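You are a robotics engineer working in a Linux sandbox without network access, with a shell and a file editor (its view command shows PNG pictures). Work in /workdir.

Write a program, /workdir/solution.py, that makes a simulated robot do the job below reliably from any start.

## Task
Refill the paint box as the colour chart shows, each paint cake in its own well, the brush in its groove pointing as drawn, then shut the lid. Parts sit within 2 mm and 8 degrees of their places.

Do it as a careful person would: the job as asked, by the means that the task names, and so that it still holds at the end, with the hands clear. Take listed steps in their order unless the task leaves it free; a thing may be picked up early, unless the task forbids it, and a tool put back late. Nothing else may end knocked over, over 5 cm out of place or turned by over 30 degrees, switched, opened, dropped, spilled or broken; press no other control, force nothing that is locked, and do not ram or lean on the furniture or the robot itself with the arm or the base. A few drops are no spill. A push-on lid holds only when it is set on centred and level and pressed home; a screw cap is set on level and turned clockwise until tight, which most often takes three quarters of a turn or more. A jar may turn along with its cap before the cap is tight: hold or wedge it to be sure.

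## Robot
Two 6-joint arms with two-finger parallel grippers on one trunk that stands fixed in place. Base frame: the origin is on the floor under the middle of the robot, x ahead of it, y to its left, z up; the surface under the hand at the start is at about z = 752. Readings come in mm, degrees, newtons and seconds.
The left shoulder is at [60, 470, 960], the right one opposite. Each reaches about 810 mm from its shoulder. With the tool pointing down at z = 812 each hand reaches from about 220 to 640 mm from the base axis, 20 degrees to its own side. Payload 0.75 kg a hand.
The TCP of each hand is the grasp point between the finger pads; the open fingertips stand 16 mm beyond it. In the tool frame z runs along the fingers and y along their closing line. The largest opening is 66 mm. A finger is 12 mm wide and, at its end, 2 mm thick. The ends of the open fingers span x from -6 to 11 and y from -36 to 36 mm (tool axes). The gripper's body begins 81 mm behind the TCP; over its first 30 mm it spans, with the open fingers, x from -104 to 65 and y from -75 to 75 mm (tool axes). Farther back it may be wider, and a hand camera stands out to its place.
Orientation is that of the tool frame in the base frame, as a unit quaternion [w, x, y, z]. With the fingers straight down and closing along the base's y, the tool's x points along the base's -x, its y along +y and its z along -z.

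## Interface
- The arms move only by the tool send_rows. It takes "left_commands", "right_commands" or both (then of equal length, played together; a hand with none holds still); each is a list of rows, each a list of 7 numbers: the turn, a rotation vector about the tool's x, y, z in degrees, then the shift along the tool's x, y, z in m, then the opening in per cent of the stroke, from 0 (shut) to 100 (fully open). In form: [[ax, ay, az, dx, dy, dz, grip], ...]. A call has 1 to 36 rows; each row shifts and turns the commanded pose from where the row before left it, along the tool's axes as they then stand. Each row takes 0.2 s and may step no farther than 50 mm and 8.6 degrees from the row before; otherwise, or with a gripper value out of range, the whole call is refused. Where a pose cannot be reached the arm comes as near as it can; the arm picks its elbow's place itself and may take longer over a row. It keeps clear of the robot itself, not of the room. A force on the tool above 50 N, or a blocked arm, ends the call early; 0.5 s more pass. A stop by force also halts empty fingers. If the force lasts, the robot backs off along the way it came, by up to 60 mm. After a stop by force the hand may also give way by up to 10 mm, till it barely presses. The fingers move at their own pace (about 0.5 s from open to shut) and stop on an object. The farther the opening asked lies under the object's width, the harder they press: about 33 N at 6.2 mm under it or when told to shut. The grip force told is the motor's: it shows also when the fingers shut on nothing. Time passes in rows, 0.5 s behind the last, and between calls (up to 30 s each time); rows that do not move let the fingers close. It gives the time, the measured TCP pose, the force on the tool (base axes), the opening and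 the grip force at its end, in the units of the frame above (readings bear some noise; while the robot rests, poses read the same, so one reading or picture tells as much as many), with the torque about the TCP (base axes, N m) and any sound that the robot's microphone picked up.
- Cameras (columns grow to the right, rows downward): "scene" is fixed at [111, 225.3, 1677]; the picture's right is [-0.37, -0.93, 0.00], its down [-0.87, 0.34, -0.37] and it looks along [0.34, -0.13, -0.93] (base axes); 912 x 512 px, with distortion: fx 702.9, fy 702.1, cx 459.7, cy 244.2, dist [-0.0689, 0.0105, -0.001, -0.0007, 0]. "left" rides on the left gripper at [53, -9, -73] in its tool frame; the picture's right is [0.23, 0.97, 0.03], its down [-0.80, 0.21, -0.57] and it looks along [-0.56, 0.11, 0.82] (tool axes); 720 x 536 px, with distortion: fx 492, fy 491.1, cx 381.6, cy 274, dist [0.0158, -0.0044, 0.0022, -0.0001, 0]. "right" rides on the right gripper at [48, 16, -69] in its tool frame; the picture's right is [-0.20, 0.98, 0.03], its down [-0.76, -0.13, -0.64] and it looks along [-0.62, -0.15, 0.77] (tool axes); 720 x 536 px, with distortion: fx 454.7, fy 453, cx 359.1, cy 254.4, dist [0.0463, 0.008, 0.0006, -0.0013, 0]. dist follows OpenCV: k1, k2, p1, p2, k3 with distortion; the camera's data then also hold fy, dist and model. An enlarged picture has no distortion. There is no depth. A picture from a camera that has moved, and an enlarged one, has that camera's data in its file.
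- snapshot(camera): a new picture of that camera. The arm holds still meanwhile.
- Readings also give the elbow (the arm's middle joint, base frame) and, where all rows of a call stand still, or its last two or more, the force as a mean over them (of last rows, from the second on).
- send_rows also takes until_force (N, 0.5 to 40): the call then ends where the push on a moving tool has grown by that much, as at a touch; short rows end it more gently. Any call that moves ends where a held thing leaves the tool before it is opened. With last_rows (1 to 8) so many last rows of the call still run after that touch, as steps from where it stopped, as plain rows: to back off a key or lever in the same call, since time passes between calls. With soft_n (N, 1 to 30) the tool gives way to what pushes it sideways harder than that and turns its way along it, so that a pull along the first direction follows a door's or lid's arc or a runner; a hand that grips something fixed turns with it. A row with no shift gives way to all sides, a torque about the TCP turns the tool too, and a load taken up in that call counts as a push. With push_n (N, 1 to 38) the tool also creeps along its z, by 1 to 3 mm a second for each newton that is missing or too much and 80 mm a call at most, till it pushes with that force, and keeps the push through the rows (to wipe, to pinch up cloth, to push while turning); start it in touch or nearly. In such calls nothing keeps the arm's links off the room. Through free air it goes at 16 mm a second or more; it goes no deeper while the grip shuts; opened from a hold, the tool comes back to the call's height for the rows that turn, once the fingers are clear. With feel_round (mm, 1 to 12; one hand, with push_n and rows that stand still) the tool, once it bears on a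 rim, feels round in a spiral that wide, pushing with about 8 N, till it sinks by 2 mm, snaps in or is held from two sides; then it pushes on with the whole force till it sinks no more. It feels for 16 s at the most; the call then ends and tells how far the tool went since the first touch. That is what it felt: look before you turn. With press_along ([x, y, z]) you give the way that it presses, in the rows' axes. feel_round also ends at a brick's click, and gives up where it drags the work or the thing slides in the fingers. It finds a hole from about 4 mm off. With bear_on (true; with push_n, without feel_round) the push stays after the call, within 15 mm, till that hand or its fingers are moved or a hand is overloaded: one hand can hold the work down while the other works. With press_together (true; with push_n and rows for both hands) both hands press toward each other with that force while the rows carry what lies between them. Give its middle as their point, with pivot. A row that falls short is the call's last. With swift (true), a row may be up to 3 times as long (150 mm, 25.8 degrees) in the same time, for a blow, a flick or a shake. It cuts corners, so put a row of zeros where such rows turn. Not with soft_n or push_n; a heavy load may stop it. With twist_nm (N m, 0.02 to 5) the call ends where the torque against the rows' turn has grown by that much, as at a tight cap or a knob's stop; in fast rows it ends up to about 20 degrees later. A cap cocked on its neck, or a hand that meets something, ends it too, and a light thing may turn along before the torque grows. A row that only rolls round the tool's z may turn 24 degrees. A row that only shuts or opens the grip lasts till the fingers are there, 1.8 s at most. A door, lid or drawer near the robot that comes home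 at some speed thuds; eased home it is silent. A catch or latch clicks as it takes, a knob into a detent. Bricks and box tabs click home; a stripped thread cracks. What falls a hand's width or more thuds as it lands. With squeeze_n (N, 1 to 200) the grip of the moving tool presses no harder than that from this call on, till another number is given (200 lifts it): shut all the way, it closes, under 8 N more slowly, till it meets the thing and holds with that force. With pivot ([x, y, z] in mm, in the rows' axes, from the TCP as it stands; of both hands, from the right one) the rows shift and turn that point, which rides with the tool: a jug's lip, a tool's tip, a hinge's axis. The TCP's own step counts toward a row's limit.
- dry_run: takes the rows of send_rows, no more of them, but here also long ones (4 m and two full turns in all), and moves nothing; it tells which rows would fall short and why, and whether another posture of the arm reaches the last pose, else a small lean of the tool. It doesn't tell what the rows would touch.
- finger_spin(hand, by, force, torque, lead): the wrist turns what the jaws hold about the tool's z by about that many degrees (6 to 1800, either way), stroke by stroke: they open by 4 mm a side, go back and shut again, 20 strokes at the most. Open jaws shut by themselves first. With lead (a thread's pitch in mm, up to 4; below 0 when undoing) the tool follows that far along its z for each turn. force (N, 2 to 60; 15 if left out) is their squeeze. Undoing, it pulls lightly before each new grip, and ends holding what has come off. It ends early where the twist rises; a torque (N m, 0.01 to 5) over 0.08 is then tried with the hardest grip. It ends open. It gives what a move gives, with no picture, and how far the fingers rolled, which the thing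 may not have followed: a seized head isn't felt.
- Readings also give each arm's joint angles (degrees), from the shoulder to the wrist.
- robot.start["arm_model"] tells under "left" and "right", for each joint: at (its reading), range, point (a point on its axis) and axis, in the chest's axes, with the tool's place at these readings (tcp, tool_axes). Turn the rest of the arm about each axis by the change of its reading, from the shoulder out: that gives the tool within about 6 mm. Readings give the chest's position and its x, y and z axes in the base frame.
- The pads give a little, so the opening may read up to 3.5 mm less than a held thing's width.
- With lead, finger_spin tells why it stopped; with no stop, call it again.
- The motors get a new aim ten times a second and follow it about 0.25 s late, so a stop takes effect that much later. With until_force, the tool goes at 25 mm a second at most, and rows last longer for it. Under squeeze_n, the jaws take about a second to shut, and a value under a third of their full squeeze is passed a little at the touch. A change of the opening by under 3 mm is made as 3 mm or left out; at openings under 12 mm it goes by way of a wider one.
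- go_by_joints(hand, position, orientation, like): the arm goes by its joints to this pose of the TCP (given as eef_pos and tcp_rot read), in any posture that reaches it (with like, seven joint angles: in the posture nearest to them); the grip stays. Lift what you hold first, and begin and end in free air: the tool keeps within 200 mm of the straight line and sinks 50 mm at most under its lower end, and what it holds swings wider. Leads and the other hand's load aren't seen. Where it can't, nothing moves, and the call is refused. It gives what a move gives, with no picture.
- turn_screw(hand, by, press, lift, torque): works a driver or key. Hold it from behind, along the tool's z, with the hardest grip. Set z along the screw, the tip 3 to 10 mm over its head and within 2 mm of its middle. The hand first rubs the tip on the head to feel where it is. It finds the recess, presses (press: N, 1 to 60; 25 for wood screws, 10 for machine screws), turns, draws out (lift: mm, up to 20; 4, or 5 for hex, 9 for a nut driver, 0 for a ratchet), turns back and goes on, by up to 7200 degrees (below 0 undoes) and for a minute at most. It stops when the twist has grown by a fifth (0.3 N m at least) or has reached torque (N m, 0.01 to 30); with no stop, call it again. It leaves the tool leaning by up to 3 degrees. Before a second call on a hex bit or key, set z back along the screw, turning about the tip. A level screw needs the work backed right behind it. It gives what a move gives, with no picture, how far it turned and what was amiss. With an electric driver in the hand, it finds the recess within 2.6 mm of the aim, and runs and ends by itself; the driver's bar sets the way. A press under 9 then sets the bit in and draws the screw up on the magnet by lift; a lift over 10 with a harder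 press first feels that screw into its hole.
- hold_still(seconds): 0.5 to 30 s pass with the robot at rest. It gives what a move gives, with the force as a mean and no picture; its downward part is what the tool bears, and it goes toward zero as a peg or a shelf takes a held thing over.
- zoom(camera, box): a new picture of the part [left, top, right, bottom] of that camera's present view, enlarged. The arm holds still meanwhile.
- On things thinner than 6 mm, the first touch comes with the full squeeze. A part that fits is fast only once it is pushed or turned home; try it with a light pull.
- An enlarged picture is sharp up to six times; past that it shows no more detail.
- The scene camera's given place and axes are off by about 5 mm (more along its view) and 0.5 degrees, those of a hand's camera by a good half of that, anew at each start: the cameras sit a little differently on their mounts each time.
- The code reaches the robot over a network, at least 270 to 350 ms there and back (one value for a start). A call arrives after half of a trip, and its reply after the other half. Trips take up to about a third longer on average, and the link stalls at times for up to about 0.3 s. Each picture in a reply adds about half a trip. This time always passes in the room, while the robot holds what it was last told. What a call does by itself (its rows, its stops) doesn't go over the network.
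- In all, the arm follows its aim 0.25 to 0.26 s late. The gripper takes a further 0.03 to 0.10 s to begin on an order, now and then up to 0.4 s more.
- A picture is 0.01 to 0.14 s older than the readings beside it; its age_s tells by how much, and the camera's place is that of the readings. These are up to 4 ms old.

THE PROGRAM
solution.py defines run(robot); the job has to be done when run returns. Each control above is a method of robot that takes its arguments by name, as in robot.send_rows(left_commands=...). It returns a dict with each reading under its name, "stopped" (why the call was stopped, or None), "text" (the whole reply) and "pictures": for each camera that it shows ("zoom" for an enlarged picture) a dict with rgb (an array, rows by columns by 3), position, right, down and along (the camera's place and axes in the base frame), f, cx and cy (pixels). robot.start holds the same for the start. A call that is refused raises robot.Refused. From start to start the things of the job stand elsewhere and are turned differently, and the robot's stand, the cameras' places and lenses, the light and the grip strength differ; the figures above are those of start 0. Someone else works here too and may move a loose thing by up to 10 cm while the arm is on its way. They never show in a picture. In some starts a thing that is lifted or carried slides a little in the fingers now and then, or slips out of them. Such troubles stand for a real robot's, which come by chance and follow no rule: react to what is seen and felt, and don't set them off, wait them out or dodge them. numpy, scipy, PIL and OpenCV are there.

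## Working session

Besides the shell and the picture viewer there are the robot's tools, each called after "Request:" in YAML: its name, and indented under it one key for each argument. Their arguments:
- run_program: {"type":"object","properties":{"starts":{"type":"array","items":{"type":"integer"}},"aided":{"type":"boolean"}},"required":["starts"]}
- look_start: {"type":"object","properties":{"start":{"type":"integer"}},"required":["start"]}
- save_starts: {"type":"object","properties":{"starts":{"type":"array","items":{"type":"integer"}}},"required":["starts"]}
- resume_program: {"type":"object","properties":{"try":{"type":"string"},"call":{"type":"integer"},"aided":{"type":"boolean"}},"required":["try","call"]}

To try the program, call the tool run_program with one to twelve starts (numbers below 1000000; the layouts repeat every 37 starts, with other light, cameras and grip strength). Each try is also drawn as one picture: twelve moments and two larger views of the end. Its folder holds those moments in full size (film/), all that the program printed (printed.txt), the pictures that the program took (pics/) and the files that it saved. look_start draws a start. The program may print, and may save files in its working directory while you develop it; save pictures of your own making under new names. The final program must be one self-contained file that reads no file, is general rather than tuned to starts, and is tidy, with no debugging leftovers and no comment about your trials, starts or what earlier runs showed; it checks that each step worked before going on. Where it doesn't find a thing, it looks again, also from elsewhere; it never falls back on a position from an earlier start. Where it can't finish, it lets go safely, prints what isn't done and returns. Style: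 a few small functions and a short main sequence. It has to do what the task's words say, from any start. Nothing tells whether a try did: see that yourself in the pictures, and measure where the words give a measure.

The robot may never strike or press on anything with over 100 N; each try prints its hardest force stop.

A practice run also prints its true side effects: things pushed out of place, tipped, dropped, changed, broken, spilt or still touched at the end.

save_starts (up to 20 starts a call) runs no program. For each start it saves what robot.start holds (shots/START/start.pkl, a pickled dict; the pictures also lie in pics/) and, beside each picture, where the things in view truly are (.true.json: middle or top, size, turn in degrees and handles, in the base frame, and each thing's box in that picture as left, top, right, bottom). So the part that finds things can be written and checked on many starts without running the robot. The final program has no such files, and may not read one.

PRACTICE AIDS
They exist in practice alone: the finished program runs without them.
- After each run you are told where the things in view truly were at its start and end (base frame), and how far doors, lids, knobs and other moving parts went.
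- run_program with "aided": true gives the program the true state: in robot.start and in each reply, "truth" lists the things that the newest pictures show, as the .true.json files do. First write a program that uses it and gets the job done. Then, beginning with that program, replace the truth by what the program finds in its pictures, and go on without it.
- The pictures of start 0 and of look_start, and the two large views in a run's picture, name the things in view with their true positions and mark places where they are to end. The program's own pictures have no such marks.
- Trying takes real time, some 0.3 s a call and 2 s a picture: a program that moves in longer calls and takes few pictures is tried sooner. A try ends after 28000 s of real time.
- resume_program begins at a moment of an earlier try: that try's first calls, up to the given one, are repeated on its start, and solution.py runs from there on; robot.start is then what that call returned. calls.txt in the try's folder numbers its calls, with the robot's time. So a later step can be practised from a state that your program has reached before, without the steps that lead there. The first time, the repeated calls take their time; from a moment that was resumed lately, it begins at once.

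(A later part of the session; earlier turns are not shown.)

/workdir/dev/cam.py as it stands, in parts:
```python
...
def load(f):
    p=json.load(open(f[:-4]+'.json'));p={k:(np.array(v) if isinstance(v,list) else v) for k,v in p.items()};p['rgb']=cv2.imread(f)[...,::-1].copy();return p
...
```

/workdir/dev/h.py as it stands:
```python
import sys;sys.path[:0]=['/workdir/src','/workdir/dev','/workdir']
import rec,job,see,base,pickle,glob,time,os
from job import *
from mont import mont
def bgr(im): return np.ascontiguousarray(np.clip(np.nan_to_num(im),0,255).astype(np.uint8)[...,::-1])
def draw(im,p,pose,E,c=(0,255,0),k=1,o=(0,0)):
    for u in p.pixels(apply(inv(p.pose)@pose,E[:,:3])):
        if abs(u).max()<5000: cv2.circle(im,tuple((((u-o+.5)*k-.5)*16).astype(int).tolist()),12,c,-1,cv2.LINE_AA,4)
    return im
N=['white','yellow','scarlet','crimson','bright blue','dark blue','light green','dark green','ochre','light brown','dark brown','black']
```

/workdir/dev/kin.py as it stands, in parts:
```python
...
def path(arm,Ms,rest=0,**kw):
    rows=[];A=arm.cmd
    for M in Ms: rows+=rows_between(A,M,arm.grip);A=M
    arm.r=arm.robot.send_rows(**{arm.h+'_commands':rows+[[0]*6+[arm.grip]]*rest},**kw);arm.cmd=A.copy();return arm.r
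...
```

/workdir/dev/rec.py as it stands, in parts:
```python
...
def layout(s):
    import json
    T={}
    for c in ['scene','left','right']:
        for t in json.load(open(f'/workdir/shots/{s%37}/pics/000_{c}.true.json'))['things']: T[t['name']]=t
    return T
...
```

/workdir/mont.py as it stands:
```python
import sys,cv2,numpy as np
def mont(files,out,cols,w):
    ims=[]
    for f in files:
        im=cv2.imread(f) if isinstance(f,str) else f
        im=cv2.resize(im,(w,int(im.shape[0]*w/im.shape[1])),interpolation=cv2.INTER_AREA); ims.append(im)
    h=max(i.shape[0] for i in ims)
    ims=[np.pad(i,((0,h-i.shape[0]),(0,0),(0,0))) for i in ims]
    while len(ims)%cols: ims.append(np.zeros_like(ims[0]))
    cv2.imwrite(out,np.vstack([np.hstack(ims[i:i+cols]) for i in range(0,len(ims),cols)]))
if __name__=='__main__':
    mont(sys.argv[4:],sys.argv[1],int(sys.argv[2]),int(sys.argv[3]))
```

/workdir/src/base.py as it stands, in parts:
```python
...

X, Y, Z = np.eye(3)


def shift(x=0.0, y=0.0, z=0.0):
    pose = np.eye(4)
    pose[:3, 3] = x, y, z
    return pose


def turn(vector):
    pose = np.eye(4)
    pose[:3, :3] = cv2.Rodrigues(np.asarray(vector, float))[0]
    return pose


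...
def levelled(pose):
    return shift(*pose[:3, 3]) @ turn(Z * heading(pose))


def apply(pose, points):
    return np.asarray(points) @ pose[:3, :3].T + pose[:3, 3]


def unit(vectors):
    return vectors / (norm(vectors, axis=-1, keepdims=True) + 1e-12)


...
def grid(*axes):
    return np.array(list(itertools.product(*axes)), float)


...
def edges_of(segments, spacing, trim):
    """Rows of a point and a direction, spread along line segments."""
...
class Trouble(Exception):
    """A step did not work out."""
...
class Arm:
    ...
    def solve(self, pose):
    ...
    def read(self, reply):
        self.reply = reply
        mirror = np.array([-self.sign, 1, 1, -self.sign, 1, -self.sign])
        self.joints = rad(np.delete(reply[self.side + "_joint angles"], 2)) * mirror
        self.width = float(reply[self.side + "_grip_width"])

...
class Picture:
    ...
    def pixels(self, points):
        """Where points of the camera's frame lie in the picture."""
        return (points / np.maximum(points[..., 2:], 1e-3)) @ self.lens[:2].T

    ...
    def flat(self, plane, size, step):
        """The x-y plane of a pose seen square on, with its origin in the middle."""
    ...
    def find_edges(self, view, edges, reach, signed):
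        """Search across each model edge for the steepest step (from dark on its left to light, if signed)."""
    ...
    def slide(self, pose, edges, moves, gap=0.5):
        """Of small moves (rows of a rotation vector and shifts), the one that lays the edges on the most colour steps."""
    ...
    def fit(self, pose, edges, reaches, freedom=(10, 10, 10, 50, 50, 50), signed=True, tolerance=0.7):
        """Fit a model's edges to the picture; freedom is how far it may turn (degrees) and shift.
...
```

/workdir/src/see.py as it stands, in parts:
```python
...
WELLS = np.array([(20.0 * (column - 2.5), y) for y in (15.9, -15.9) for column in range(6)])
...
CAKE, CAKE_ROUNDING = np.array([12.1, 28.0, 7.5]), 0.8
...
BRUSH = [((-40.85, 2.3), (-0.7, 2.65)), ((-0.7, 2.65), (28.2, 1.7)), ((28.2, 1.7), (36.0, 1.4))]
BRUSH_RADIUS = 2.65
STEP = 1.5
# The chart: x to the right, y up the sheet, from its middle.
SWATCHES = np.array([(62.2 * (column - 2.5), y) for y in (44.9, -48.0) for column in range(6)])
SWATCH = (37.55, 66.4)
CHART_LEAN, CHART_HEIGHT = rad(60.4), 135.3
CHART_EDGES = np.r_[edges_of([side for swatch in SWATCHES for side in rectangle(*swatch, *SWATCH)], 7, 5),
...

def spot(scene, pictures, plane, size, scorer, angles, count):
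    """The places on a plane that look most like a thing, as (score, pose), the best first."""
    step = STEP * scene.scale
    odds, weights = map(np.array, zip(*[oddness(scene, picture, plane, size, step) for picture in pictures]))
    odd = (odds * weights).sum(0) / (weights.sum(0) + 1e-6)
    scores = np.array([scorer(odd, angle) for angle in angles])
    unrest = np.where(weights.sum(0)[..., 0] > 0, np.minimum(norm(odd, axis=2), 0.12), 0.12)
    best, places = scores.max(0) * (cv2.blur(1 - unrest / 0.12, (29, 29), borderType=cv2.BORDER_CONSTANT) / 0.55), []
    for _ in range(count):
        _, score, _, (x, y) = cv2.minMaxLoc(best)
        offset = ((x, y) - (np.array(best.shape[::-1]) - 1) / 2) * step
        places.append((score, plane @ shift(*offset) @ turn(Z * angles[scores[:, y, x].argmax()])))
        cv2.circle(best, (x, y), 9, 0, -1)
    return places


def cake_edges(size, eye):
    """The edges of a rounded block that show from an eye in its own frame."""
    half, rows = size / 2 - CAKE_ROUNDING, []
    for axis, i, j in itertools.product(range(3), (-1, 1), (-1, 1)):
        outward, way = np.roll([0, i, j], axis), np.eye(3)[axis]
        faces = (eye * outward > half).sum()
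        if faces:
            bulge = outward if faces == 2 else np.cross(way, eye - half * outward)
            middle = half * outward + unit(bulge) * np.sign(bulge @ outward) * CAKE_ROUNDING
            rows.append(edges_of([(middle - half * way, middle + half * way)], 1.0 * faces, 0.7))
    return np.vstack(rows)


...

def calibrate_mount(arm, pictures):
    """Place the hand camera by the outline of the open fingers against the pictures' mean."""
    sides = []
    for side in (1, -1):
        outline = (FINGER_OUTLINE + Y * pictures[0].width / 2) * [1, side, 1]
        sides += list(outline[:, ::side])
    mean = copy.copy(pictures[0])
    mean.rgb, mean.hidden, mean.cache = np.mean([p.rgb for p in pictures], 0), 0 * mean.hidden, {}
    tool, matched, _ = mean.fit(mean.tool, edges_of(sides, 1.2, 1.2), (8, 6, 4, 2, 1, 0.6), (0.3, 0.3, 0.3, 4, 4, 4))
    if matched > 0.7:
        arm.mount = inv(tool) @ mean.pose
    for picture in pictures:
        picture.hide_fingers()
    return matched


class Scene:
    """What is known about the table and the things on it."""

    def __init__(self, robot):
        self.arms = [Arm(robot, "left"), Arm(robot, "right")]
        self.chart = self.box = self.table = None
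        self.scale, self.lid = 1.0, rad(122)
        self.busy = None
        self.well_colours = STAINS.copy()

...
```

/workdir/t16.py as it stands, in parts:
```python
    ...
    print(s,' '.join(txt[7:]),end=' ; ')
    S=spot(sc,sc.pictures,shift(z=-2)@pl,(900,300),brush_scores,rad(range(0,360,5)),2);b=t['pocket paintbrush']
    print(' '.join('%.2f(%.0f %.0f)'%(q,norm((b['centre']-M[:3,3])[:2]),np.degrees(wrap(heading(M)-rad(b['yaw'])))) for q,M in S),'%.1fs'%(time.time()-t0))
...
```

View /workdir/v/a.png

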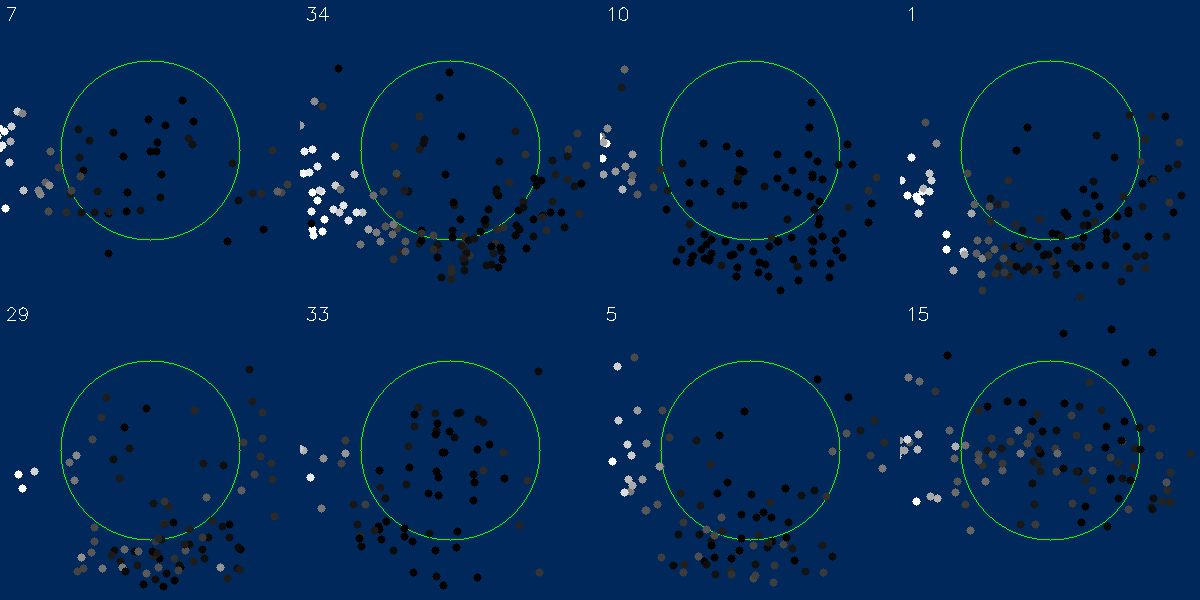

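```bash
cd /workdir && python - <<'E'
import re
s=open('src/see.py').read()
a=s.index('def cake_edges');b=s.index('def calibrate_mount')
s=s[:a]+'''def tone(colour):
    """A colour, as a share of white, on a scale where like distances look alike."""
    logs = np.log(colour + 0.12)
    return logs - 0.7 * logs.mean(-1, keepdims=True)


class Cake:
    """A paint cake: x across it, y along it, z up. Its pose is None while its place is unknown."""

    angles, scores = rad(range(0, 180, 12)), staticmethod(cake_scores)
    grip_yaws, ways_round, grip_height = (0, 90, 180, 270), (0, 180), 2.8

    def __init__(self, scene, well):
        self.name, self.well, self.colour = f"paint cake {well + 1}", well, 1.1 * scene.palette[well]
        self.size = CAKE * scene.scale
        self.seat = shift(*WELLS[well] * scene.scale, self.size[2] / 2)
        self.pose, self.done = None, False

    def edges(self, eye):
        """The edges of the rounded block that show from an eye in its own frame."""
        half, rows = self.size / 2 - CAKE_ROUNDING, []
        for axis, i, j in itertools.product(range(3), (-1, 1), (-1, 1)):
            outward, way = np.roll([0, i, j], axis), np.eye(3)[axis]
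            faces = (eye * outward > half).sum()
            if faces:
                bulge = outward if faces == 2 else np.cross(way, eye - half * outward)
                middle = half * outward + unit(bulge) * np.sign(bulge @ outward) * CAKE_ROUNDING
                rows.append(edges_of([(middle - half * way, middle + half * way)], 1.0 * faces, 0.7))
        return np.vstack(rows)

    def mismatch(self, picture, pose):
        top = grid((-0.2, 0, 0.2), np.linspace(-0.3, 0.3, 7), [0.5]) * self.size
        colour = np.nanmedian(picture.colours(pose, top), axis=0) / picture.arm.white
        return np.nan_to_num(norm(tone(colour) - tone(self.colour)), nan=1)


class Brush:
    """The brush: x points to its tip."""

    name, angles, scores = "the brush", rad(range(0, 360, 5)), staticmethod(brush_scores)
    grip_yaws, ways_round, grip_height = (0, 180), (0,), 0.8

    def __init__(self, scene, direction):
        self.scale, self.size = scene.scale, np.array([81, 5.3, 5.3]) * scene.scale
        self.seat = shift(*GROOVE * scene.scale, self.size[2] / 2) @ turn(Z * direction)
        self.pose, self.done = None, False

    def edges(self, eye):
        side = unit(np.cross(X, eye))
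        front = np.cross(side, X)
        flanks = [[X * x + sign * radius * side for x, radius in piece] for piece in BRUSH[:2] for sign in (-1, 1)]
        rings = [[X * x + radius * (0.93 * front + sign * 0.5 * side) for sign in (-1, 1)] for x, radius in BRUSH[1]]
        return np.r_[edges_of(flanks, 1.5, 2), edges_of(rings, 0.3, 0)] * self.scale

    def mismatch(self, picture, pose):
        return 0.0


def outline(part, picture, pose):
    return part.edges((inv(pose) @ picture.pose)[:3, 3])


def fit_part(part, picture, pose, span=4.0, depth=0.1):
    """A part that lies level near a pose: its fitted pose and its shares of matched and missed edges."""
    steps, turns = np.arange(-span, span + 0.1, 0.66), np.linspace(-4, 4, 5) / part.size.max()
    pose = picture.slide(pose, outline(part, picture, pose)[::2], grid([0], [0], turns, steps, steps, [0]))
    freedom = (0.01, 0.01, 5, 5, 5, depth)
    return picture.fit(pose, outline(part, picture, pose), (1.2, 0.8, 0.6), freedom, signed=False, tolerance=1.0)


def search_part(scene, part, picture, near, count=1):
    """Where a picture shows a part of this kind within a few centimetres of a pose: (score, pose, matched, missed)."""
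    window = (part.size.max() + 90,) * 2
    places = spot(scene, [picture], levelled(near), window, part.scores, part.angles, count, 25)
    return [(score, *fit_part(part, picture, pose)) for score, pose in places]


'''+s[b:]
s=s.replace('def spot(scene, pictures, plane, size, scorer, angles, count):','def spot(scene, pictures, plane, size, scorer, angles, count, radius=np.inf):')
s=s.replace('''    for _ in range(count):
        _, score, _, (x, y) = cv2.minMaxLoc(best)
        offset = ((x, y) - (np.array(best.shape[::-1]) - 1) / 2) * step
        places.append((score, plane @ shift(*offset) @ turn(Z * angles[scores[:, y, x].argmax()])))
        cv2.circle(best, (x, y), 9, 0, -1)''','''    offsets = np.dstack(np.meshgrid(*[(np.arange(n) - (n - 1) / 2) * step for n in best.shape[::-1]]))
    best[norm(offsets, axis=2) > radius] = -1
    for _ in range(count):
        _, score, _, (x, y) = cv2.minMaxLoc(best)
        places.append((score, plane @ shift(*offsets[y, x]) @ turn(Z * angles[scores[:, y, x].argmax()])))
        cv2.circle(best, (x, y), 9, -1, -1)''')
s=s.replace("BRUSH_RADIUS = 2.65\n","GROOVE = np.array([-0.8, -37.55])\n")
s=s.replace('''        self.busy = None
''','''        self.busy = self.palette = None
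        self.parts = []
''')
s=s.replace('''class Scene:''','''def read_chart(scene, sightings):
    """Take each camera's white and the twelve colours from the chart; returns the angle at which the brush is drawn."""
    swatches = np.c_[SWATCHES, np.zeros(12)][:, None] + grid((-10, 0, 10), range(-12, 25, 6), [0])
    ends = np.array([grid(np.arange(40, 101, 10) * side, [DRAWN_BRUSH], [0]) for side in (-1, 1)])
    whites, colours, redness = {arm: [] for arm in scene.arms}, [], []
    for _, picture, view, _ in sightings:
        chart = picture.pose @ view
        white = np.nanmedian(picture.colours(chart, grid(np.arange(-2, 3) * 62.2, (-60, -40, 30, 60), [0])), axis=0)
        whites[picture.arm].append(white)
        colours.append(np.median(picture.colours(chart, swatches), axis=1) / white)
        redness.append(tone(picture.colours(chart, ends) / white) @ (1, -1, 0))
    for arm in scene.arms:
        arm.white = np.nanmedian(whites[arm], axis=0)
    scene.palette = np.nanmedian(colours, axis=0)
    left, right = (np.array(redness) > 0.6).sum((0, 2))
    if np.isnan(scene.palette).any() or left == right:
        raise Trouble("the colour chart could not be read")
    note("brush drawn", left, right)
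    return np.pi if right > left else 0.0


class Scene:''')
s=s.replace("CHART_LEAN, CHART_HEIGHT = rad(60.4), 135.3","CHART_LEAN, CHART_HEIGHT, DRAWN_BRUSH = rad(60.4), 135.3, -116")
open('src/see.py','w').write(s)
s=open('src/base.py').read()
s=s.replace("X, Y, Z = np.eye(3)\n","X, Y, Z = np.eye(3)\nfrom dbg import note, show\n")
open('src/base.py','w').write(s)
E
cat > dev/dbg.py <<'E'
import numpy as np,cv2,os
LOG=None;R=None;SHOW=True
def fmt(a):
    if isinstance(a,(float,np.floating)): return '%.2f'%a
    if isinstance(a,np.ndarray): return '['+' '.join('%.2f'%x for x in a.ravel())+']'
    return str(a)
def note(*a):
    t=('%d '%R.n if R else '')+' '.join(fmt(x) for x in a)
    if LOG: LOG.write(t+'\n');LOG.flush()
    else: print(t)
def show(tag,p,*items):
    if not SHOW or R is None: return
    im=np.ascontiguousarray(p.rgb[...,::-1]);im=cv2.resize(im,None,fx=2,fy=2,interpolation=cv2.INTER_CUBIC)
    for (pose,E),c in zip(items,[(0,255,0),(255,0,255),(0,255,255)]):
        V=np.linalg.inv(p.pose)@pose
        for u in p.pixels(E[:,:3]@V[:3,:3].T+V[:3,3]):
            if abs(u).max()<5000: cv2.circle(im,tuple((((u+.5)*2-.5)*16).astype(int).tolist()),16,c,-1,cv2.LINE_AA,4)
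    os.makedirs('dbg',exist_ok=True);cv2.imwrite('dbg/%04d_%s.jpg'%(R.n,tag),im,[1,88])
E
cat > t21.py <<'E'
import sys;sys.path.insert(0,'dev')
from h import *
for s in (7,34,10,1,29,33,5,15):
    sc=pickle.load(open(f'v/scene{s}.pkl','rb'));t=rec.layout(s);C=np.array([t[n+' paint cake']['centre'] for n in N])
    d=read_chart(sc,[x for x in sc.sightings if x[0]=='chart'])
    cakes=[Cake(sc,i) for i in range(12)];br=Brush(sc,d)
    pl=levelled(sc.chart)@shift(30,-180,0);pl[2,3]=sc.table+4
    S=spot(sc,sc.pictures,pl,(900,300),cake_scores,Cake.angles,18);txt=[];t0=time.time()
    for q,M in S:
        d=norm((C-M[:3,3])[:,:2],axis=1)
        P=[p for p in sc.pictures+sc.near if not np.isnan(p.colours(M,grid((-22,0,22),(-22,0,22),[0]))).any() and unit(p.pose[:3,3]-M[:3,3])[2]>.85]
        if not P: txt.append('%.2f:none%s'%(q,'' if d.min()<18 else 'x'));continue
        p=min(P,key=lambda p:abs(norm(p.pose[:3,3]-M[:3,3])-240))
        (q2,F,a,b),=search_part(sc,cakes[0],p,M)
        m=[c.mismatch(p,F) for c in cakes]
        txt.append('%.2f:%.2f/%.2f/%.2f%s'%(q,q2,a,m[d.argmin()] if d.min()<18 else min(m),'' if d.min()<18 else 'x'))
    print(s,' '.join(txt[7:]),'%.1f'%(time.time()-t0))
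E
python t21.py
```

```text
Traceback (most recent call last):
  File "/workdir/t21.py", line 5, in <module>
    d=read_chart(sc,[x for x in sc.sightings if x[0]=='chart'])
  File "/workdir/src/see.py", line 263, in read_chart
    raise Trouble("the colour chart could not be read")
base.Trouble: the colour chart could not be read
```

```bash
cd /workdir && cat > t22.py <<'E'
import sys;sys.path.insert(0,'dev')
from h import *
ims=[]
for s in (7,34,10,1,29,33,5,15):
    sc=pickle.load(open(f'v/scene{s}.pkl','rb'))
    F=[p.flat(p.pose@v@shift(y=-115),(300,80),1) for k,p,v,m in sc.sightings if k=='chart']
    F=sorted(F,key=lambda f:np.isnan(f).sum())[:5]
    ims+=[bgr(f[::-1]) for f in F]
mont(ims,'v/a.png',5,300)
E
python t22.py
```

```text
(no output)
```

View /workdir/v/a.png

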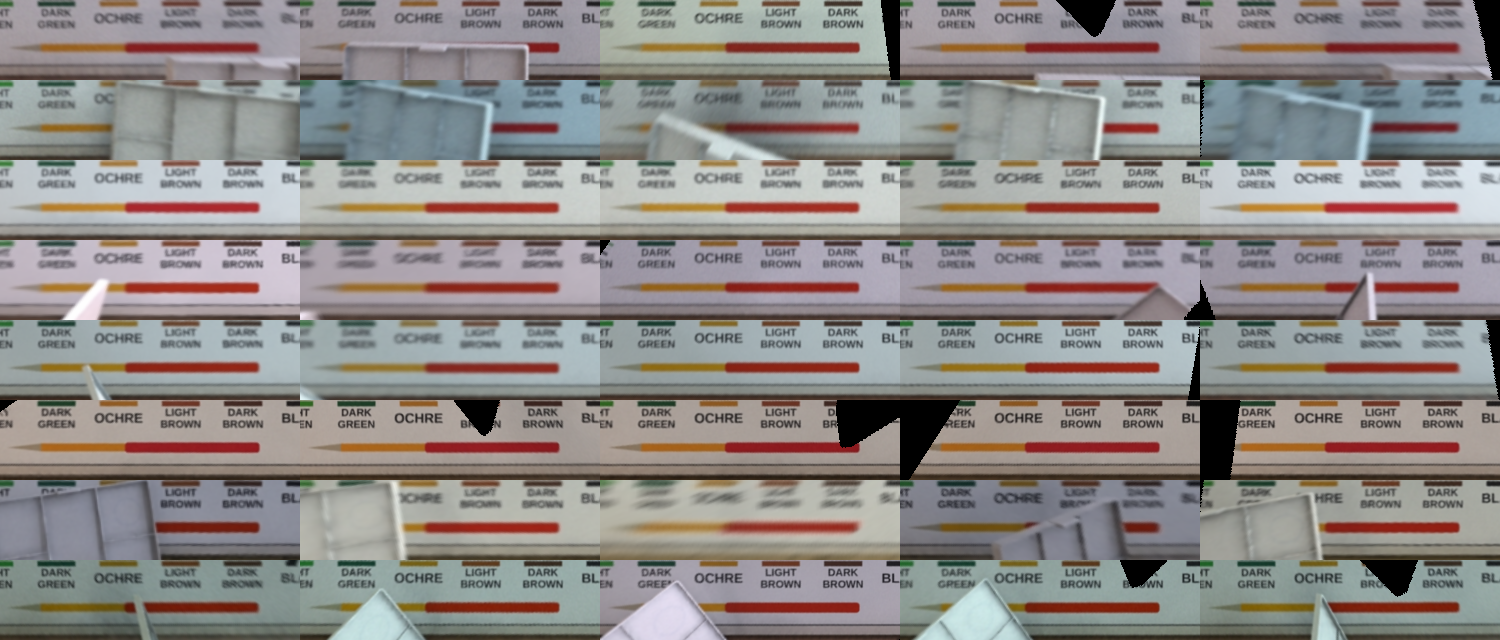

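```bash
cd /workdir && sed -i 's/135.3, -116/135.3, -122.5/' src/see.py && python t21.py
```

```text
brush drawn 0 57
7 0.34:0.37/0.64/0.07 0.28:0.31/0.71/0.02 0.24:0.39/0.46/0.08 0.23:0.25/0.38/0.18x 0.23:0.28/0.27/0.17x 0.22:0.27/0.78/0.62 0.21:0.28/0.29/0.18x 0.17:0.31/0.25/0.04x 0.17:0.13/0.32/0.09x 0.16:0.24/0.53/0.06 0.15:0.40/0.78/0.09 3.3
brush drawn 0 41
34 0.37:0.42/0.41/0.18 0.36:0.33/0.81/0.07 0.30:0.46/0.54/0.12 0.26:0.29/0.41/0.03 0.23:0.28/0.32/0.11x 0.21:0.27/0.64/0.10 0.21:0.27/0.29/0.25x 0.18:0.25/0.34/0.11x 0.16:0.23/0.25/0.06x 0.15:0.28/0.47/0.09x 0.12:0.56/0.36/0.16 3.6
brush drawn 0 67
10 0.39:0.45/0.41/0.17 0.36:0.51/0.42/0.20 0.33:0.39/0.54/0.14 0.21:0.22/0.20/0.15x 0.19:nonex 0.19:0.33/0.52/0.06 0.17:0.24/0.64/0.05 0.17:0.16/0.23/0.04x 0.16:0.18/0.26/0.13x 0.15:0.19/0.27/0.19x 0.14:0.16/0.19/0.03x 3.4
brush drawn 0 77
1 0.34:0.34/0.66/0.60 0.27:0.04/0.06/0.35 0.24:0.33/0.43/0.05 0.23:0.22/0.47/0.19x 0.23:0.52/0.81/0.09 0.21:0.29/0.13/0.20x 0.21:0.35/0.55/0.04 0.19:0.22/0.45/0.06x 0.17:0.03/0.12/0.30x 0.13:0.52/0.80/0.09 0.12:0.05/0.19/0.16x 3.4
brush drawn 0 81
29 0.30:0.31/0.42/0.21 0.28:0.41/0.31/0.19 0.27:0.22/0.54/0.11x 0.27:none 0.18:0.04/0.16/0.22x 0.16:0.24/0.36/0.04 0.15:0.14/0.18/0.15x 0.14:0.33/0.50/0.26x 0.14:0.17/0.38/0.17 0.13:0.11/0.23/0.12x 0.12:0.31/0.31/0.03x 3.3
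brush drawn 0 63
33 0.37:0.39/0.43/0.10 0.33:0.30/0.62/0.06 0.29:0.29/0.66/0.20 0.29:0.46/0.32/0.13 0.26:0.33/0.25/0.23x 0.21:0.21/0.29/0.14x 0.19:0.27/0.26/0.07 0.17:0.21/0.33/0.14x 0.14:0.33/0.63/0.06 0.11:0.31/0.34/0.24x 0.11:0.13/0.40/0.10 3.5
brush drawn 0 83
5 0.31:0.47/0.47/0.05 0.30:0.60/0.40/0.27 0.29:1.20/0.53/0.23 0.24:0.41/0.62/0.17 0.18:0.20/0.25/0.23x 0.16:0.59/0.51/0.39 0.16:0.27/0.42/0.15 0.16:0.19/0.37/0.19x 0.15:0.25/0.41/0.15 0.14:0.47/0.61/0.18 0.14:0.21/0.20/0.27x 3.5
brush drawn 0 73
15 0.33:0.41/0.42/0.08 0.32:0.38/0.84/0.20 0.26:0.38/0.49/0.32 0.22:0.24/0.33/0.25x 0.21:0.02/0.08/0.25x 0.21:0.26/0.50/0.05 0.20:0.27/0.35/0.26x 0.20:0.05/0.36/0.27x 0.20:0.25/0.32/0.05 0.19:0.26/0.54/0.16 0.18:0.32/0.47/0.10 3.7
```

```bash
cd /workdir && cat > t21.py <<'E'
import sys;sys.path.insert(0,'dev')
from h import *
ims=[]
for s in (7,34,10,1,29,33,5,15):
    sc=pickle.load(open(f'v/scene{s}.pkl','rb'));t=rec.layout(s);C=np.array([t[n+' paint cake']['centre'] for n in N])
    d=read_chart(sc,[x for x in sc.sightings if x[0]=='chart'])
    cakes=[Cake(sc,i) for i in range(12)];br=Brush(sc,d)
    pl=levelled(sc.chart)@shift(30,-180,0);pl[2,3]=sc.table+4
    S=spot(sc,sc.pictures,pl,(900,300),cake_scores,Cake.angles,18);txt=[];t0=time.time()
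    for q,M in S:
        d=norm((C-M[:3,3])[:,:2],axis=1)
        P=[p for p in sc.pictures+sc.near if not np.isnan(p.colours(M,grid((-22,0,22),(-22,0,22),[0]))).any() and unit(p.pose[:3,3]-M[:3,3])[2]>.85]
        if not P or norm(t['pocket paintbrush']['centre']-M[:3,3])<50: continue
        p=min(P,key=lambda p:abs(norm(p.pose[:3,3]-M[:3,3])-240))
        (q2,F,a,b),=search_part(sc,cakes[0],p,M)
        m=[c.mismatch(p,F) for c in cakes]
        if (d.min()>18 and (q2>.15 or a>.3)) or (d.min()<18 and (a<.42 or m[d.argmin()]>.3)):
            u=p.pixels((inv(p.pose)@F)[:3,3]).astype(int);r=int(28*p.f/(inv(p.pose)@F)[2,3]);k=150/(2*r)
            im=cv2.resize(cv2.getRectSubPix(bgr(p.rgb),(2*r,2*r),(u[0]-.5,u[1]-.5)),(150,150),interpolation=cv2.INTER_CUBIC)
            draw(im,p,F,outline(cakes[0],p,F)[::3],k=k,o=u-r);cv2.putText(im,'%d %.2f %.2f %.2f%s'%(s,q2,a,m[d.argmin()],'x'*int(d.min()>18)),(0,10),0,.4,(255,255,255));ims.append(im)
mont(ims,'v/a.png',10,150)
E
python t21.py >/dev/null
```

```text
(no output)
```

View /workdir/v/a.png

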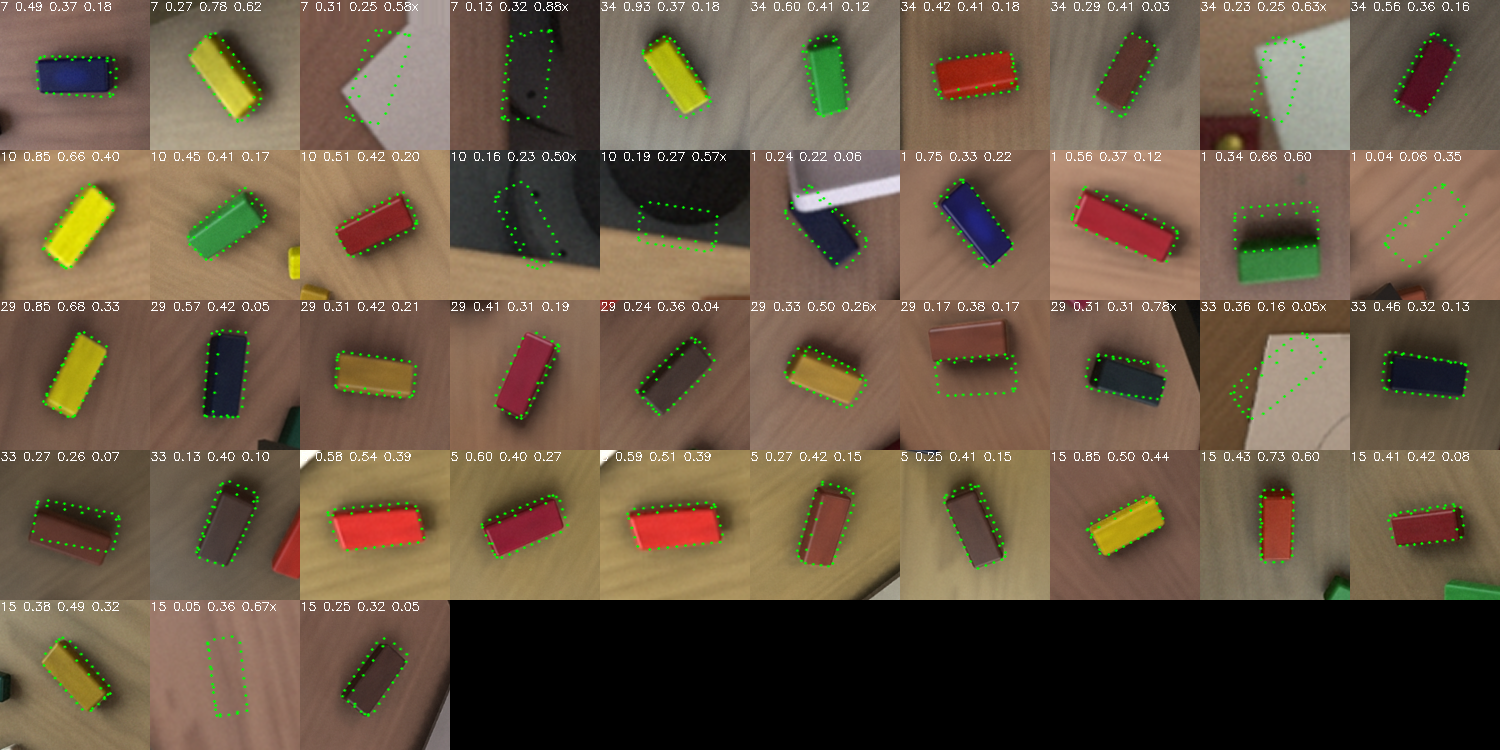

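```bash
cd /workdir && python - <<'E'
import sys;sys.path.insert(0,'/workdir/dev')
import rec,collections,json
R=[]
for s in list(range(39))+[47,74,84,121]:
    T={}
    for c in ['scene','left','right']:
        for t in json.load(open(f'/workdir/shots/{s}/pics/000_{c}.true.json'))['things']: T[t['name']]=t
    if 'watercolour paint box' in T: R.append((T['watercolour paint box']['size'][0],s,set(tuple(int(x) for x in v['size']) for n,v in T.items() if 'cake' in n),T.get('pocket paintbrush',{}).get('size',[0])[0]))
print(' | '.join('%d s%d %s %d'%r for r in sorted(R)).replace(', ',','))
E
```

```text
135 s15 {(11,27,7)} 78 | 135 s27 {(12,27,7)} 78 | 136 s18 {(12,27,7)} 78 | 136 s36 {(12,27,7)} 78 | 137 s12 {(12,27,7)} 79 | 137 s13 {(12,27,7)} 79 | 138 s23 {(12,27,7)} 79 | 138 s28 {(12,27,7)} 79 | 139 s26 {(12,27,7)} 80 | 140 s0 {(12,28,7)} 80 | 140 s24 {(12,28,7)} 80 | 140 s30 {(12,28,7)} 80 | 140 s37 {(12,28,7)} 80 | 140 s74 {(12,28,7)} 80 | 142 s4 {(12,28,7)} 82 | 142 s10 {(12,28,7)} 81 | 142 s20 {(12,28,7)} 82 | 142 s34 {(12,28,8)} 82 | 142 s47 {(12,28,7)} 81 | 142 s84 {(12,28,7)} 81 | 142 s121 {(12,28,7)} 81 | 143 s3 {(12,28,8)} 82 | 144 s14 {(12,28,8)} 83 | 144 s35 {(12,28,8)} 83 | 145 s25 {(12,29,8)} 84 | 145 s29 {(12,29,8)} 83 | 145 s31 {(12,29,8)} 84 | 145 s32 {(12,29,8)} 84 | 146 s16 {(12,29,8)} 84 | 147 s7 {(13,29,8)} 85 | 147 s8 {(13,29,8)} 85 | 148 s5 {(13,29,8)} 85 | 148 s9 {(13,29,8)} 85 | 149 s19 {(13,29,8)} 85 | 150 s2 {(13,30,8)} 87 | 150 s6 {(13,30,8)} 86 | 151 s1 {(13,30,8)} 87 | 151 s21 {(13,30,8)} 87 | 151 s38 {(13,30,8)} 87 | 153 s33 {(13,30,8)} 88 | 155 s11 {(13,31,8)} 89 | 155 s17 {(13,31,8)} 89 | 155 s22 {(13,31,8)} 89
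```

```bash
cd /workdir && cat > t23.py <<'E'
import sys;sys.path.insert(0,'dev')
from h import *
ims=[]
for s in (7,34,10,1,29,33,5,15):
    sc=pickle.load(open(f'v/scene{s}.pkl','rb'));t=rec.layout(s);C=np.array([t[n+' paint cake']['centre'] for n in N])
    read_chart(sc,[x for x in sc.sightings if x[0]=='chart']);cake=Cake(sc,0);out={'left':[],'right':[]}
    for p in sc.near:
        tgt=apply(p.tool,p.arm.mount[:3,3]+150*unit([16,0,16]-p.arm.mount[:3,3]));d=norm(C-tgt,axis=1)
        if d.min()>8: continue
        (q,F,a,b),=search_part(sc,cake,p,shift(*tgt[:2],sc.table+cake.size[2]/2))
        for r in (2,1): F,a,b=p.fit(F,outline(cake,p,F),(1.2*r,.8*r,.6*r),(.01,.01,5,5,5,8),signed=False,tolerance=1)
        if a>.6: out[p.arm.side].append((*(F[:3,3]-C[d.argmin()]),F[2,3]-sc.table-cake.size[2]/2,a))
    for k,o in out.items():
        if o: print(s,k,len(o),np.mean(o,0),np.std(o,0),np.round(np.array(o)[:,3]).astype(int))
E
python t23.py | grep -v brush
```

```text
7 left 6 [ 0.07 -8.34 -3.48 -7.79  0.81] [1.04 1.90 1.72 1.72 0.08] [ -9  -7 -11  -7  -5  -8]
7 right 12 [-2.58 -2.82 -2.88 -7.18  0.77] [2.01 1.19 1.56 1.56 0.10] [ -8  -4  -6 -10  -7  -8  -9  -8  -8  -7  -6  -6]
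34 left 9 [ 7.75 -2.99 -2.22 -6.63  0.84] [1.22 1.35 0.87 0.87 0.04] [-7 -6 -7 -7 -8 -5 -6 -8 -6]
34 right 8 [  6.12  -2.29  -5.70 -10.12   0.82] [1.69 0.89 1.43 1.43 0.07] [-11 -11  -9  -9 -13 -10  -9  -9]
10 left 3 [ 3.40 -0.61 -4.98 -7.61  0.81] [0.16 0.87 2.00 2.00 0.10] [ -8 -10  -5]
10 right 12 [ 4.64  1.21 -4.20 -6.83  0.75] [1.46 1.08 1.47 1.47 0.09] [-9 -7 -7 -9 -5 -6 -9 -7 -6 -6 -5 -6]
1 left 5 [-2.23 -6.10 -5.84 -5.71  0.79] [0.50 0.80 0.96 0.96 0.03] [-5 -4 -5 -7 -7]
1 right 7 [-1.20 -2.24 -7.50 -7.36  0.83] [1.37 1.24 1.33 1.33 0.04] [-7 -9 -7 -8 -5 -9 -7]
29 left 5 [-6.18 -2.76 -7.82 -6.33  0.80] [2.10 1.64 3.58 3.58 0.12] [ -4  -6  -3  -5 -13]
29 right 6 [ -5.33  -2.01 -10.22  -8.73   0.78] [1.54 0.98 2.64 2.64 0.09] [ -8  -5  -9 -10 -13  -7]
33 right 11 [ 3.55  4.50 -4.77 -7.72  0.78] [2.83 1.60 2.53 2.53 0.07] [ -7  -6  -9  -4  -4  -8 -13  -9 -11  -7  -8]
5 left 5 [-4.44 -2.08 -5.05 -7.38  0.74] [0.83 0.79 2.42 2.42 0.11] [ -5 -12  -8  -6  -6]
5 right 11 [-2.37 -0.04 -5.53 -7.86  0.79] [1.32 1.12 1.97 1.97 0.12] [-12  -8  -6  -7  -7  -8 -10  -7  -8  -7  -5]
15 left 7 [ 4.44 -0.67 -7.20 -6.88  0.80] [1.83 1.69 2.68 2.68 0.09] [ -4  -8  -6 -10  -4  -4 -11]
15 right 9 [ 4.75  2.22 -8.53 -8.21  0.82] [2.23 1.38 3.44 3.44 0.09] [-10  -9  -8  -5  -8 -16  -8  -4  -5]
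```

```bash
cd /workdir && cat > t24.py <<'E'
import sys;sys.path.insert(0,'dev')
from h import *
ims=[]
for s in (7,1,33):
    sc=pickle.load(open(f'v/scene{s}.pkl','rb'));t=rec.layout(s);C=np.array([t[n+' paint cake']['centre'] for n in N])
    read_chart(sc,[x for x in sc.sightings if x[0]=='chart']);cake=Cake(sc,0)
    for p in sc.near:
        tgt=apply(p.tool,p.arm.mount[:3,3]+150*unit([16,0,16]-p.arm.mount[:3,3]));d=norm(C-tgt,axis=1)
        if d.min()>8 or d.argmin() not in(0,1,6): continue
        (q,F,a,b),=search_part(sc,cake,p,shift(*tgt[:2],sc.table+cake.size[2]/2))
        for r in (2,1): F,a,b=p.fit(F,outline(cake,p,F),(1.2*r,.8*r,.6*r),(.01,.01,5,5,5,8),signed=False,tolerance=1)
        u=p.pixels((inv(p.pose)@F)[:3,3]).astype(int);r=int(19*p.f/(inv(p.pose)@F)[2,3]);k=375/(2*r)
        im=cv2.resize(cv2.getRectSubPix(bgr(p.rgb),(2*r,2*r),(u[0]-.5,u[1]-.5)),(375,375),interpolation=cv2.INTER_CUBIC)
        draw(im,p,F,outline(cake,p,F)[::3],k=k,o=u-r,c=(255,0,255));ims.append(im)
mont(ims[:12],'v/a.png',4,375)
E
python t24.py >/dev/null
```

```text
(no output)
```

View /workdir/v/a.png

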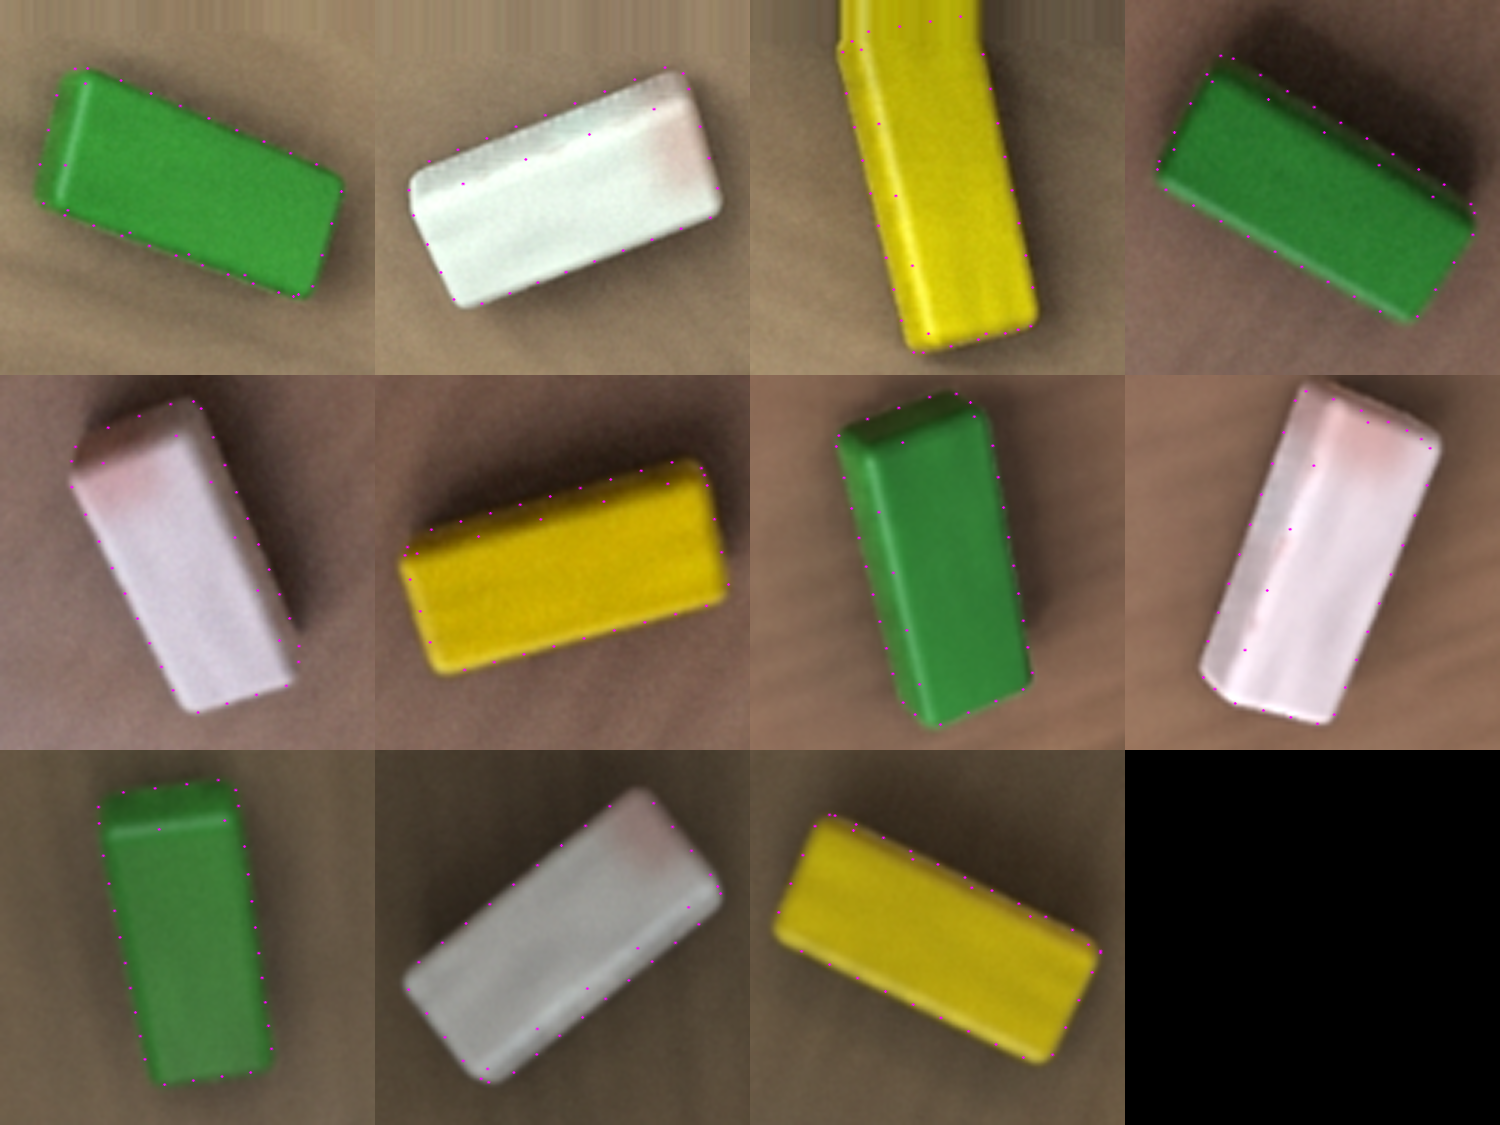

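```bash
cd /workdir && cat > t25.py <<'E'
import sys;sys.path.insert(0,'dev')
from h import *
from scipy.optimize import least_squares
D=[]
def corners(P):
    wt,lt,wb,lb,h,r=P[:6]
    return np.r_[grid((-1,1),(-1,1),[0])*[wt/2-r,lt/2-r,0]+[0,0,h-3.75-r],grid((-1,1),(-1,1),[0])*[wb/2-r,lb/2-r,0]+[0,0,r-3.75]]
def sup(P,V,rays,nrm):  # signed distance of plane(through eye, normal nrm) to body
    return (apply(V,corners(P))@nrm.T).max(0)+P[5]
for s in (7,34,10,1,29,33,5,15):
    sc=pickle.load(open(f'v/scene{s}.pkl','rb'));t=rec.layout(s);C=np.array([t[n+' paint cake']['centre'] for n in N])
    read_chart(sc,[x for x in sc.sightings if x[0]=='chart']);cake=Cake(sc,0)
    for p in sc.near:
        tgt=apply(p.tool,p.arm.mount[:3,3]+150*unit([16,0,16]-p.arm.mount[:3,3]));d=norm(C-tgt,axis=1)
        if d.min()>8 or d.argmin() not in(0,1,2,6,8): continue
        (q,F,a,b),=search_part(sc,cake,p,shift(*tgt[:2],sc.table+cake.size[2]/2))
        for r in (2,1): F,a,b=p.fit(F,outline(cake,p,F),(1.2*r,.8*r,.6*r),(.01,.01,5,5,5,8),signed=False,tolerance=1)
        if a<.6 or a+b<.99: continue
        V=inv(p.pose)@F;E=outline(cake,p,F);px,ac,seen,found=p.find_edges(V,E,.9,False)
        ray=np.c_[px,np.ones(len(px))]@inv(p.lens).T;n=unit(np.cross(ray,E[:,3:]@V[:3,:3].T));n*=-np.sign(n@V[:3,3])[:,None]
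        V[:3,3]/=sc.scale;ok=found&(abs(sup([12.1,28,12.1,28,7.5,.8],V,ray,n))<.8)
        dist=(p.pose[2,3]-(sc.table+cake.size[2]/2))/(p.pose[2,3]-F[2,3]);V[:3,3]*=dist
        D.append((V,n[ok],d.argmin()))
pickle.dump(D,open('v/sil.pkl','wb'))
for sel in [(0,1,2,6,8),(0,),(1,),(2,),(6,),(8,)]:
    DD=[d for d in D if d[2] in sel]
    def res(x):
        P=np.r_[x[:5],.8];m=x[5:].reshape(-1,3)
        return np.concatenate([sup(P,V@shift(*k),0,n)/.15 for (V,n,_),k in zip(DD,m)]+[m[:,2]/2]*9)
    x=least_squares(res,np.r_[11.5,27,12,28,7.5,np.zeros(3*len(DD))],loss='soft_l1').x
    print(sel,len(DD),x[:5],np.median(abs(res(x)))*.15,x[7::3].std())
E
python t25.py | grep -v brush
```

```text
Still running in the background as job /tmp/bash_jobs.1000/aebda8501748 (pid 3543).
```

```bash
kill -- -$(cat /tmp/bash_jobs.1000/aebda8501748/pid); cd /workdir && cat > t25b.py <<'E'
import sys;sys.path.insert(0,'dev')
from h import *
D=pickle.load(open('v/sil.pkl','rb'));G=grid((-1,1),(-1,1),[0])
for r in (.8,1.3):
  for sel in [(0,1,2,6,8),(0,),(1,),(2,),(6,),(8,)]:
    DD=[d for d in D if d[2] in sel];x=np.r_[11.5,27,12,28,7.5,np.zeros(3*len(DD))]
    for it in range(15):
        wt,lt,wb,lb,h=x[:5];C=np.r_[G*[wt/2-r,lt/2-r,0]+[0,0,h-3.75-r],G*[wb/2-r,lb/2-r,0]+[0,0,r-3.75]];J=[];e=[]
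        for i,(V,n,_) in enumerate(DD):
            d=apply(V,C+x[5+3*i:8+3*i])@n.T;k=d.argmax(0);m=n@V[:3,:3];j=np.zeros((len(n),len(x)));top=k<4;g=G[k%4]*m/2
            j[:,0:2]=g[:,:2]*top[:,None];j[:,2:4]=g[:,:2]*~top[:,None];j[:,4]=m[:,2]*top;j[:,5+3*i:8+3*i]=m;J.append(j);e.append(d.max(0)+r)
        J=np.vstack(J);e=np.concatenate(e);w=1/(.1**2+e**2)/9;pr=np.zeros(len(x))+1e-6;pr[7::3]=1/4
        x=x-np.linalg.solve(J.T*w@J+np.diag(pr),J.T*w@e+pr*x)
    print(r,sel,len(DD),x[:5],'%.3f %.2f'%(np.median(abs(e)),x[7::3].std()))
E
OMP_NUM_THREADS=1 timeout 200 python t25b.py
```

```text
0.8 (0, 1, 2, 6, 8) 52 [11.41 26.88 11.56 26.89  6.96] 0.050 1.59
0.8 (0,) 10 [11.25 27.26 11.63 26.48  7.29] 0.039 1.23
0.8 (1,) 9 [11.89 26.98 11.07 27.21  7.12] 0.039 1.72
0.8 (2,) 14 [11.24 26.54 11.13 26.65  7.21] 0.051 1.69
0.8 (6,) 9 [11.35 26.43 11.10 26.19  7.35] 0.045 1.67
0.8 (8,) 10 [11.40 26.57 11.51 26.41  7.46] 0.059 1.81
1.3 (0, 1, 2, 6, 8) 52 [11.54 26.97 11.53 26.87  7.51] 0.048 1.58
1.3 (0,) 10 [11.48 27.20 11.49 26.69  7.87] 0.041 1.19
1.3 (1,) 9 [11.89 27.08 11.28 27.23  7.55] 0.038 1.66
1.3 (2,) 14 [11.14 26.37 11.37 26.91  7.75] 0.048 1.67
1.3 (6,) 9 [11.43 26.53 11.08 26.11  7.95] 0.044 1.67
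1.3 (8,) 10 [11.40 26.54 11.59 26.56  8.02] 0.055 1.83
```

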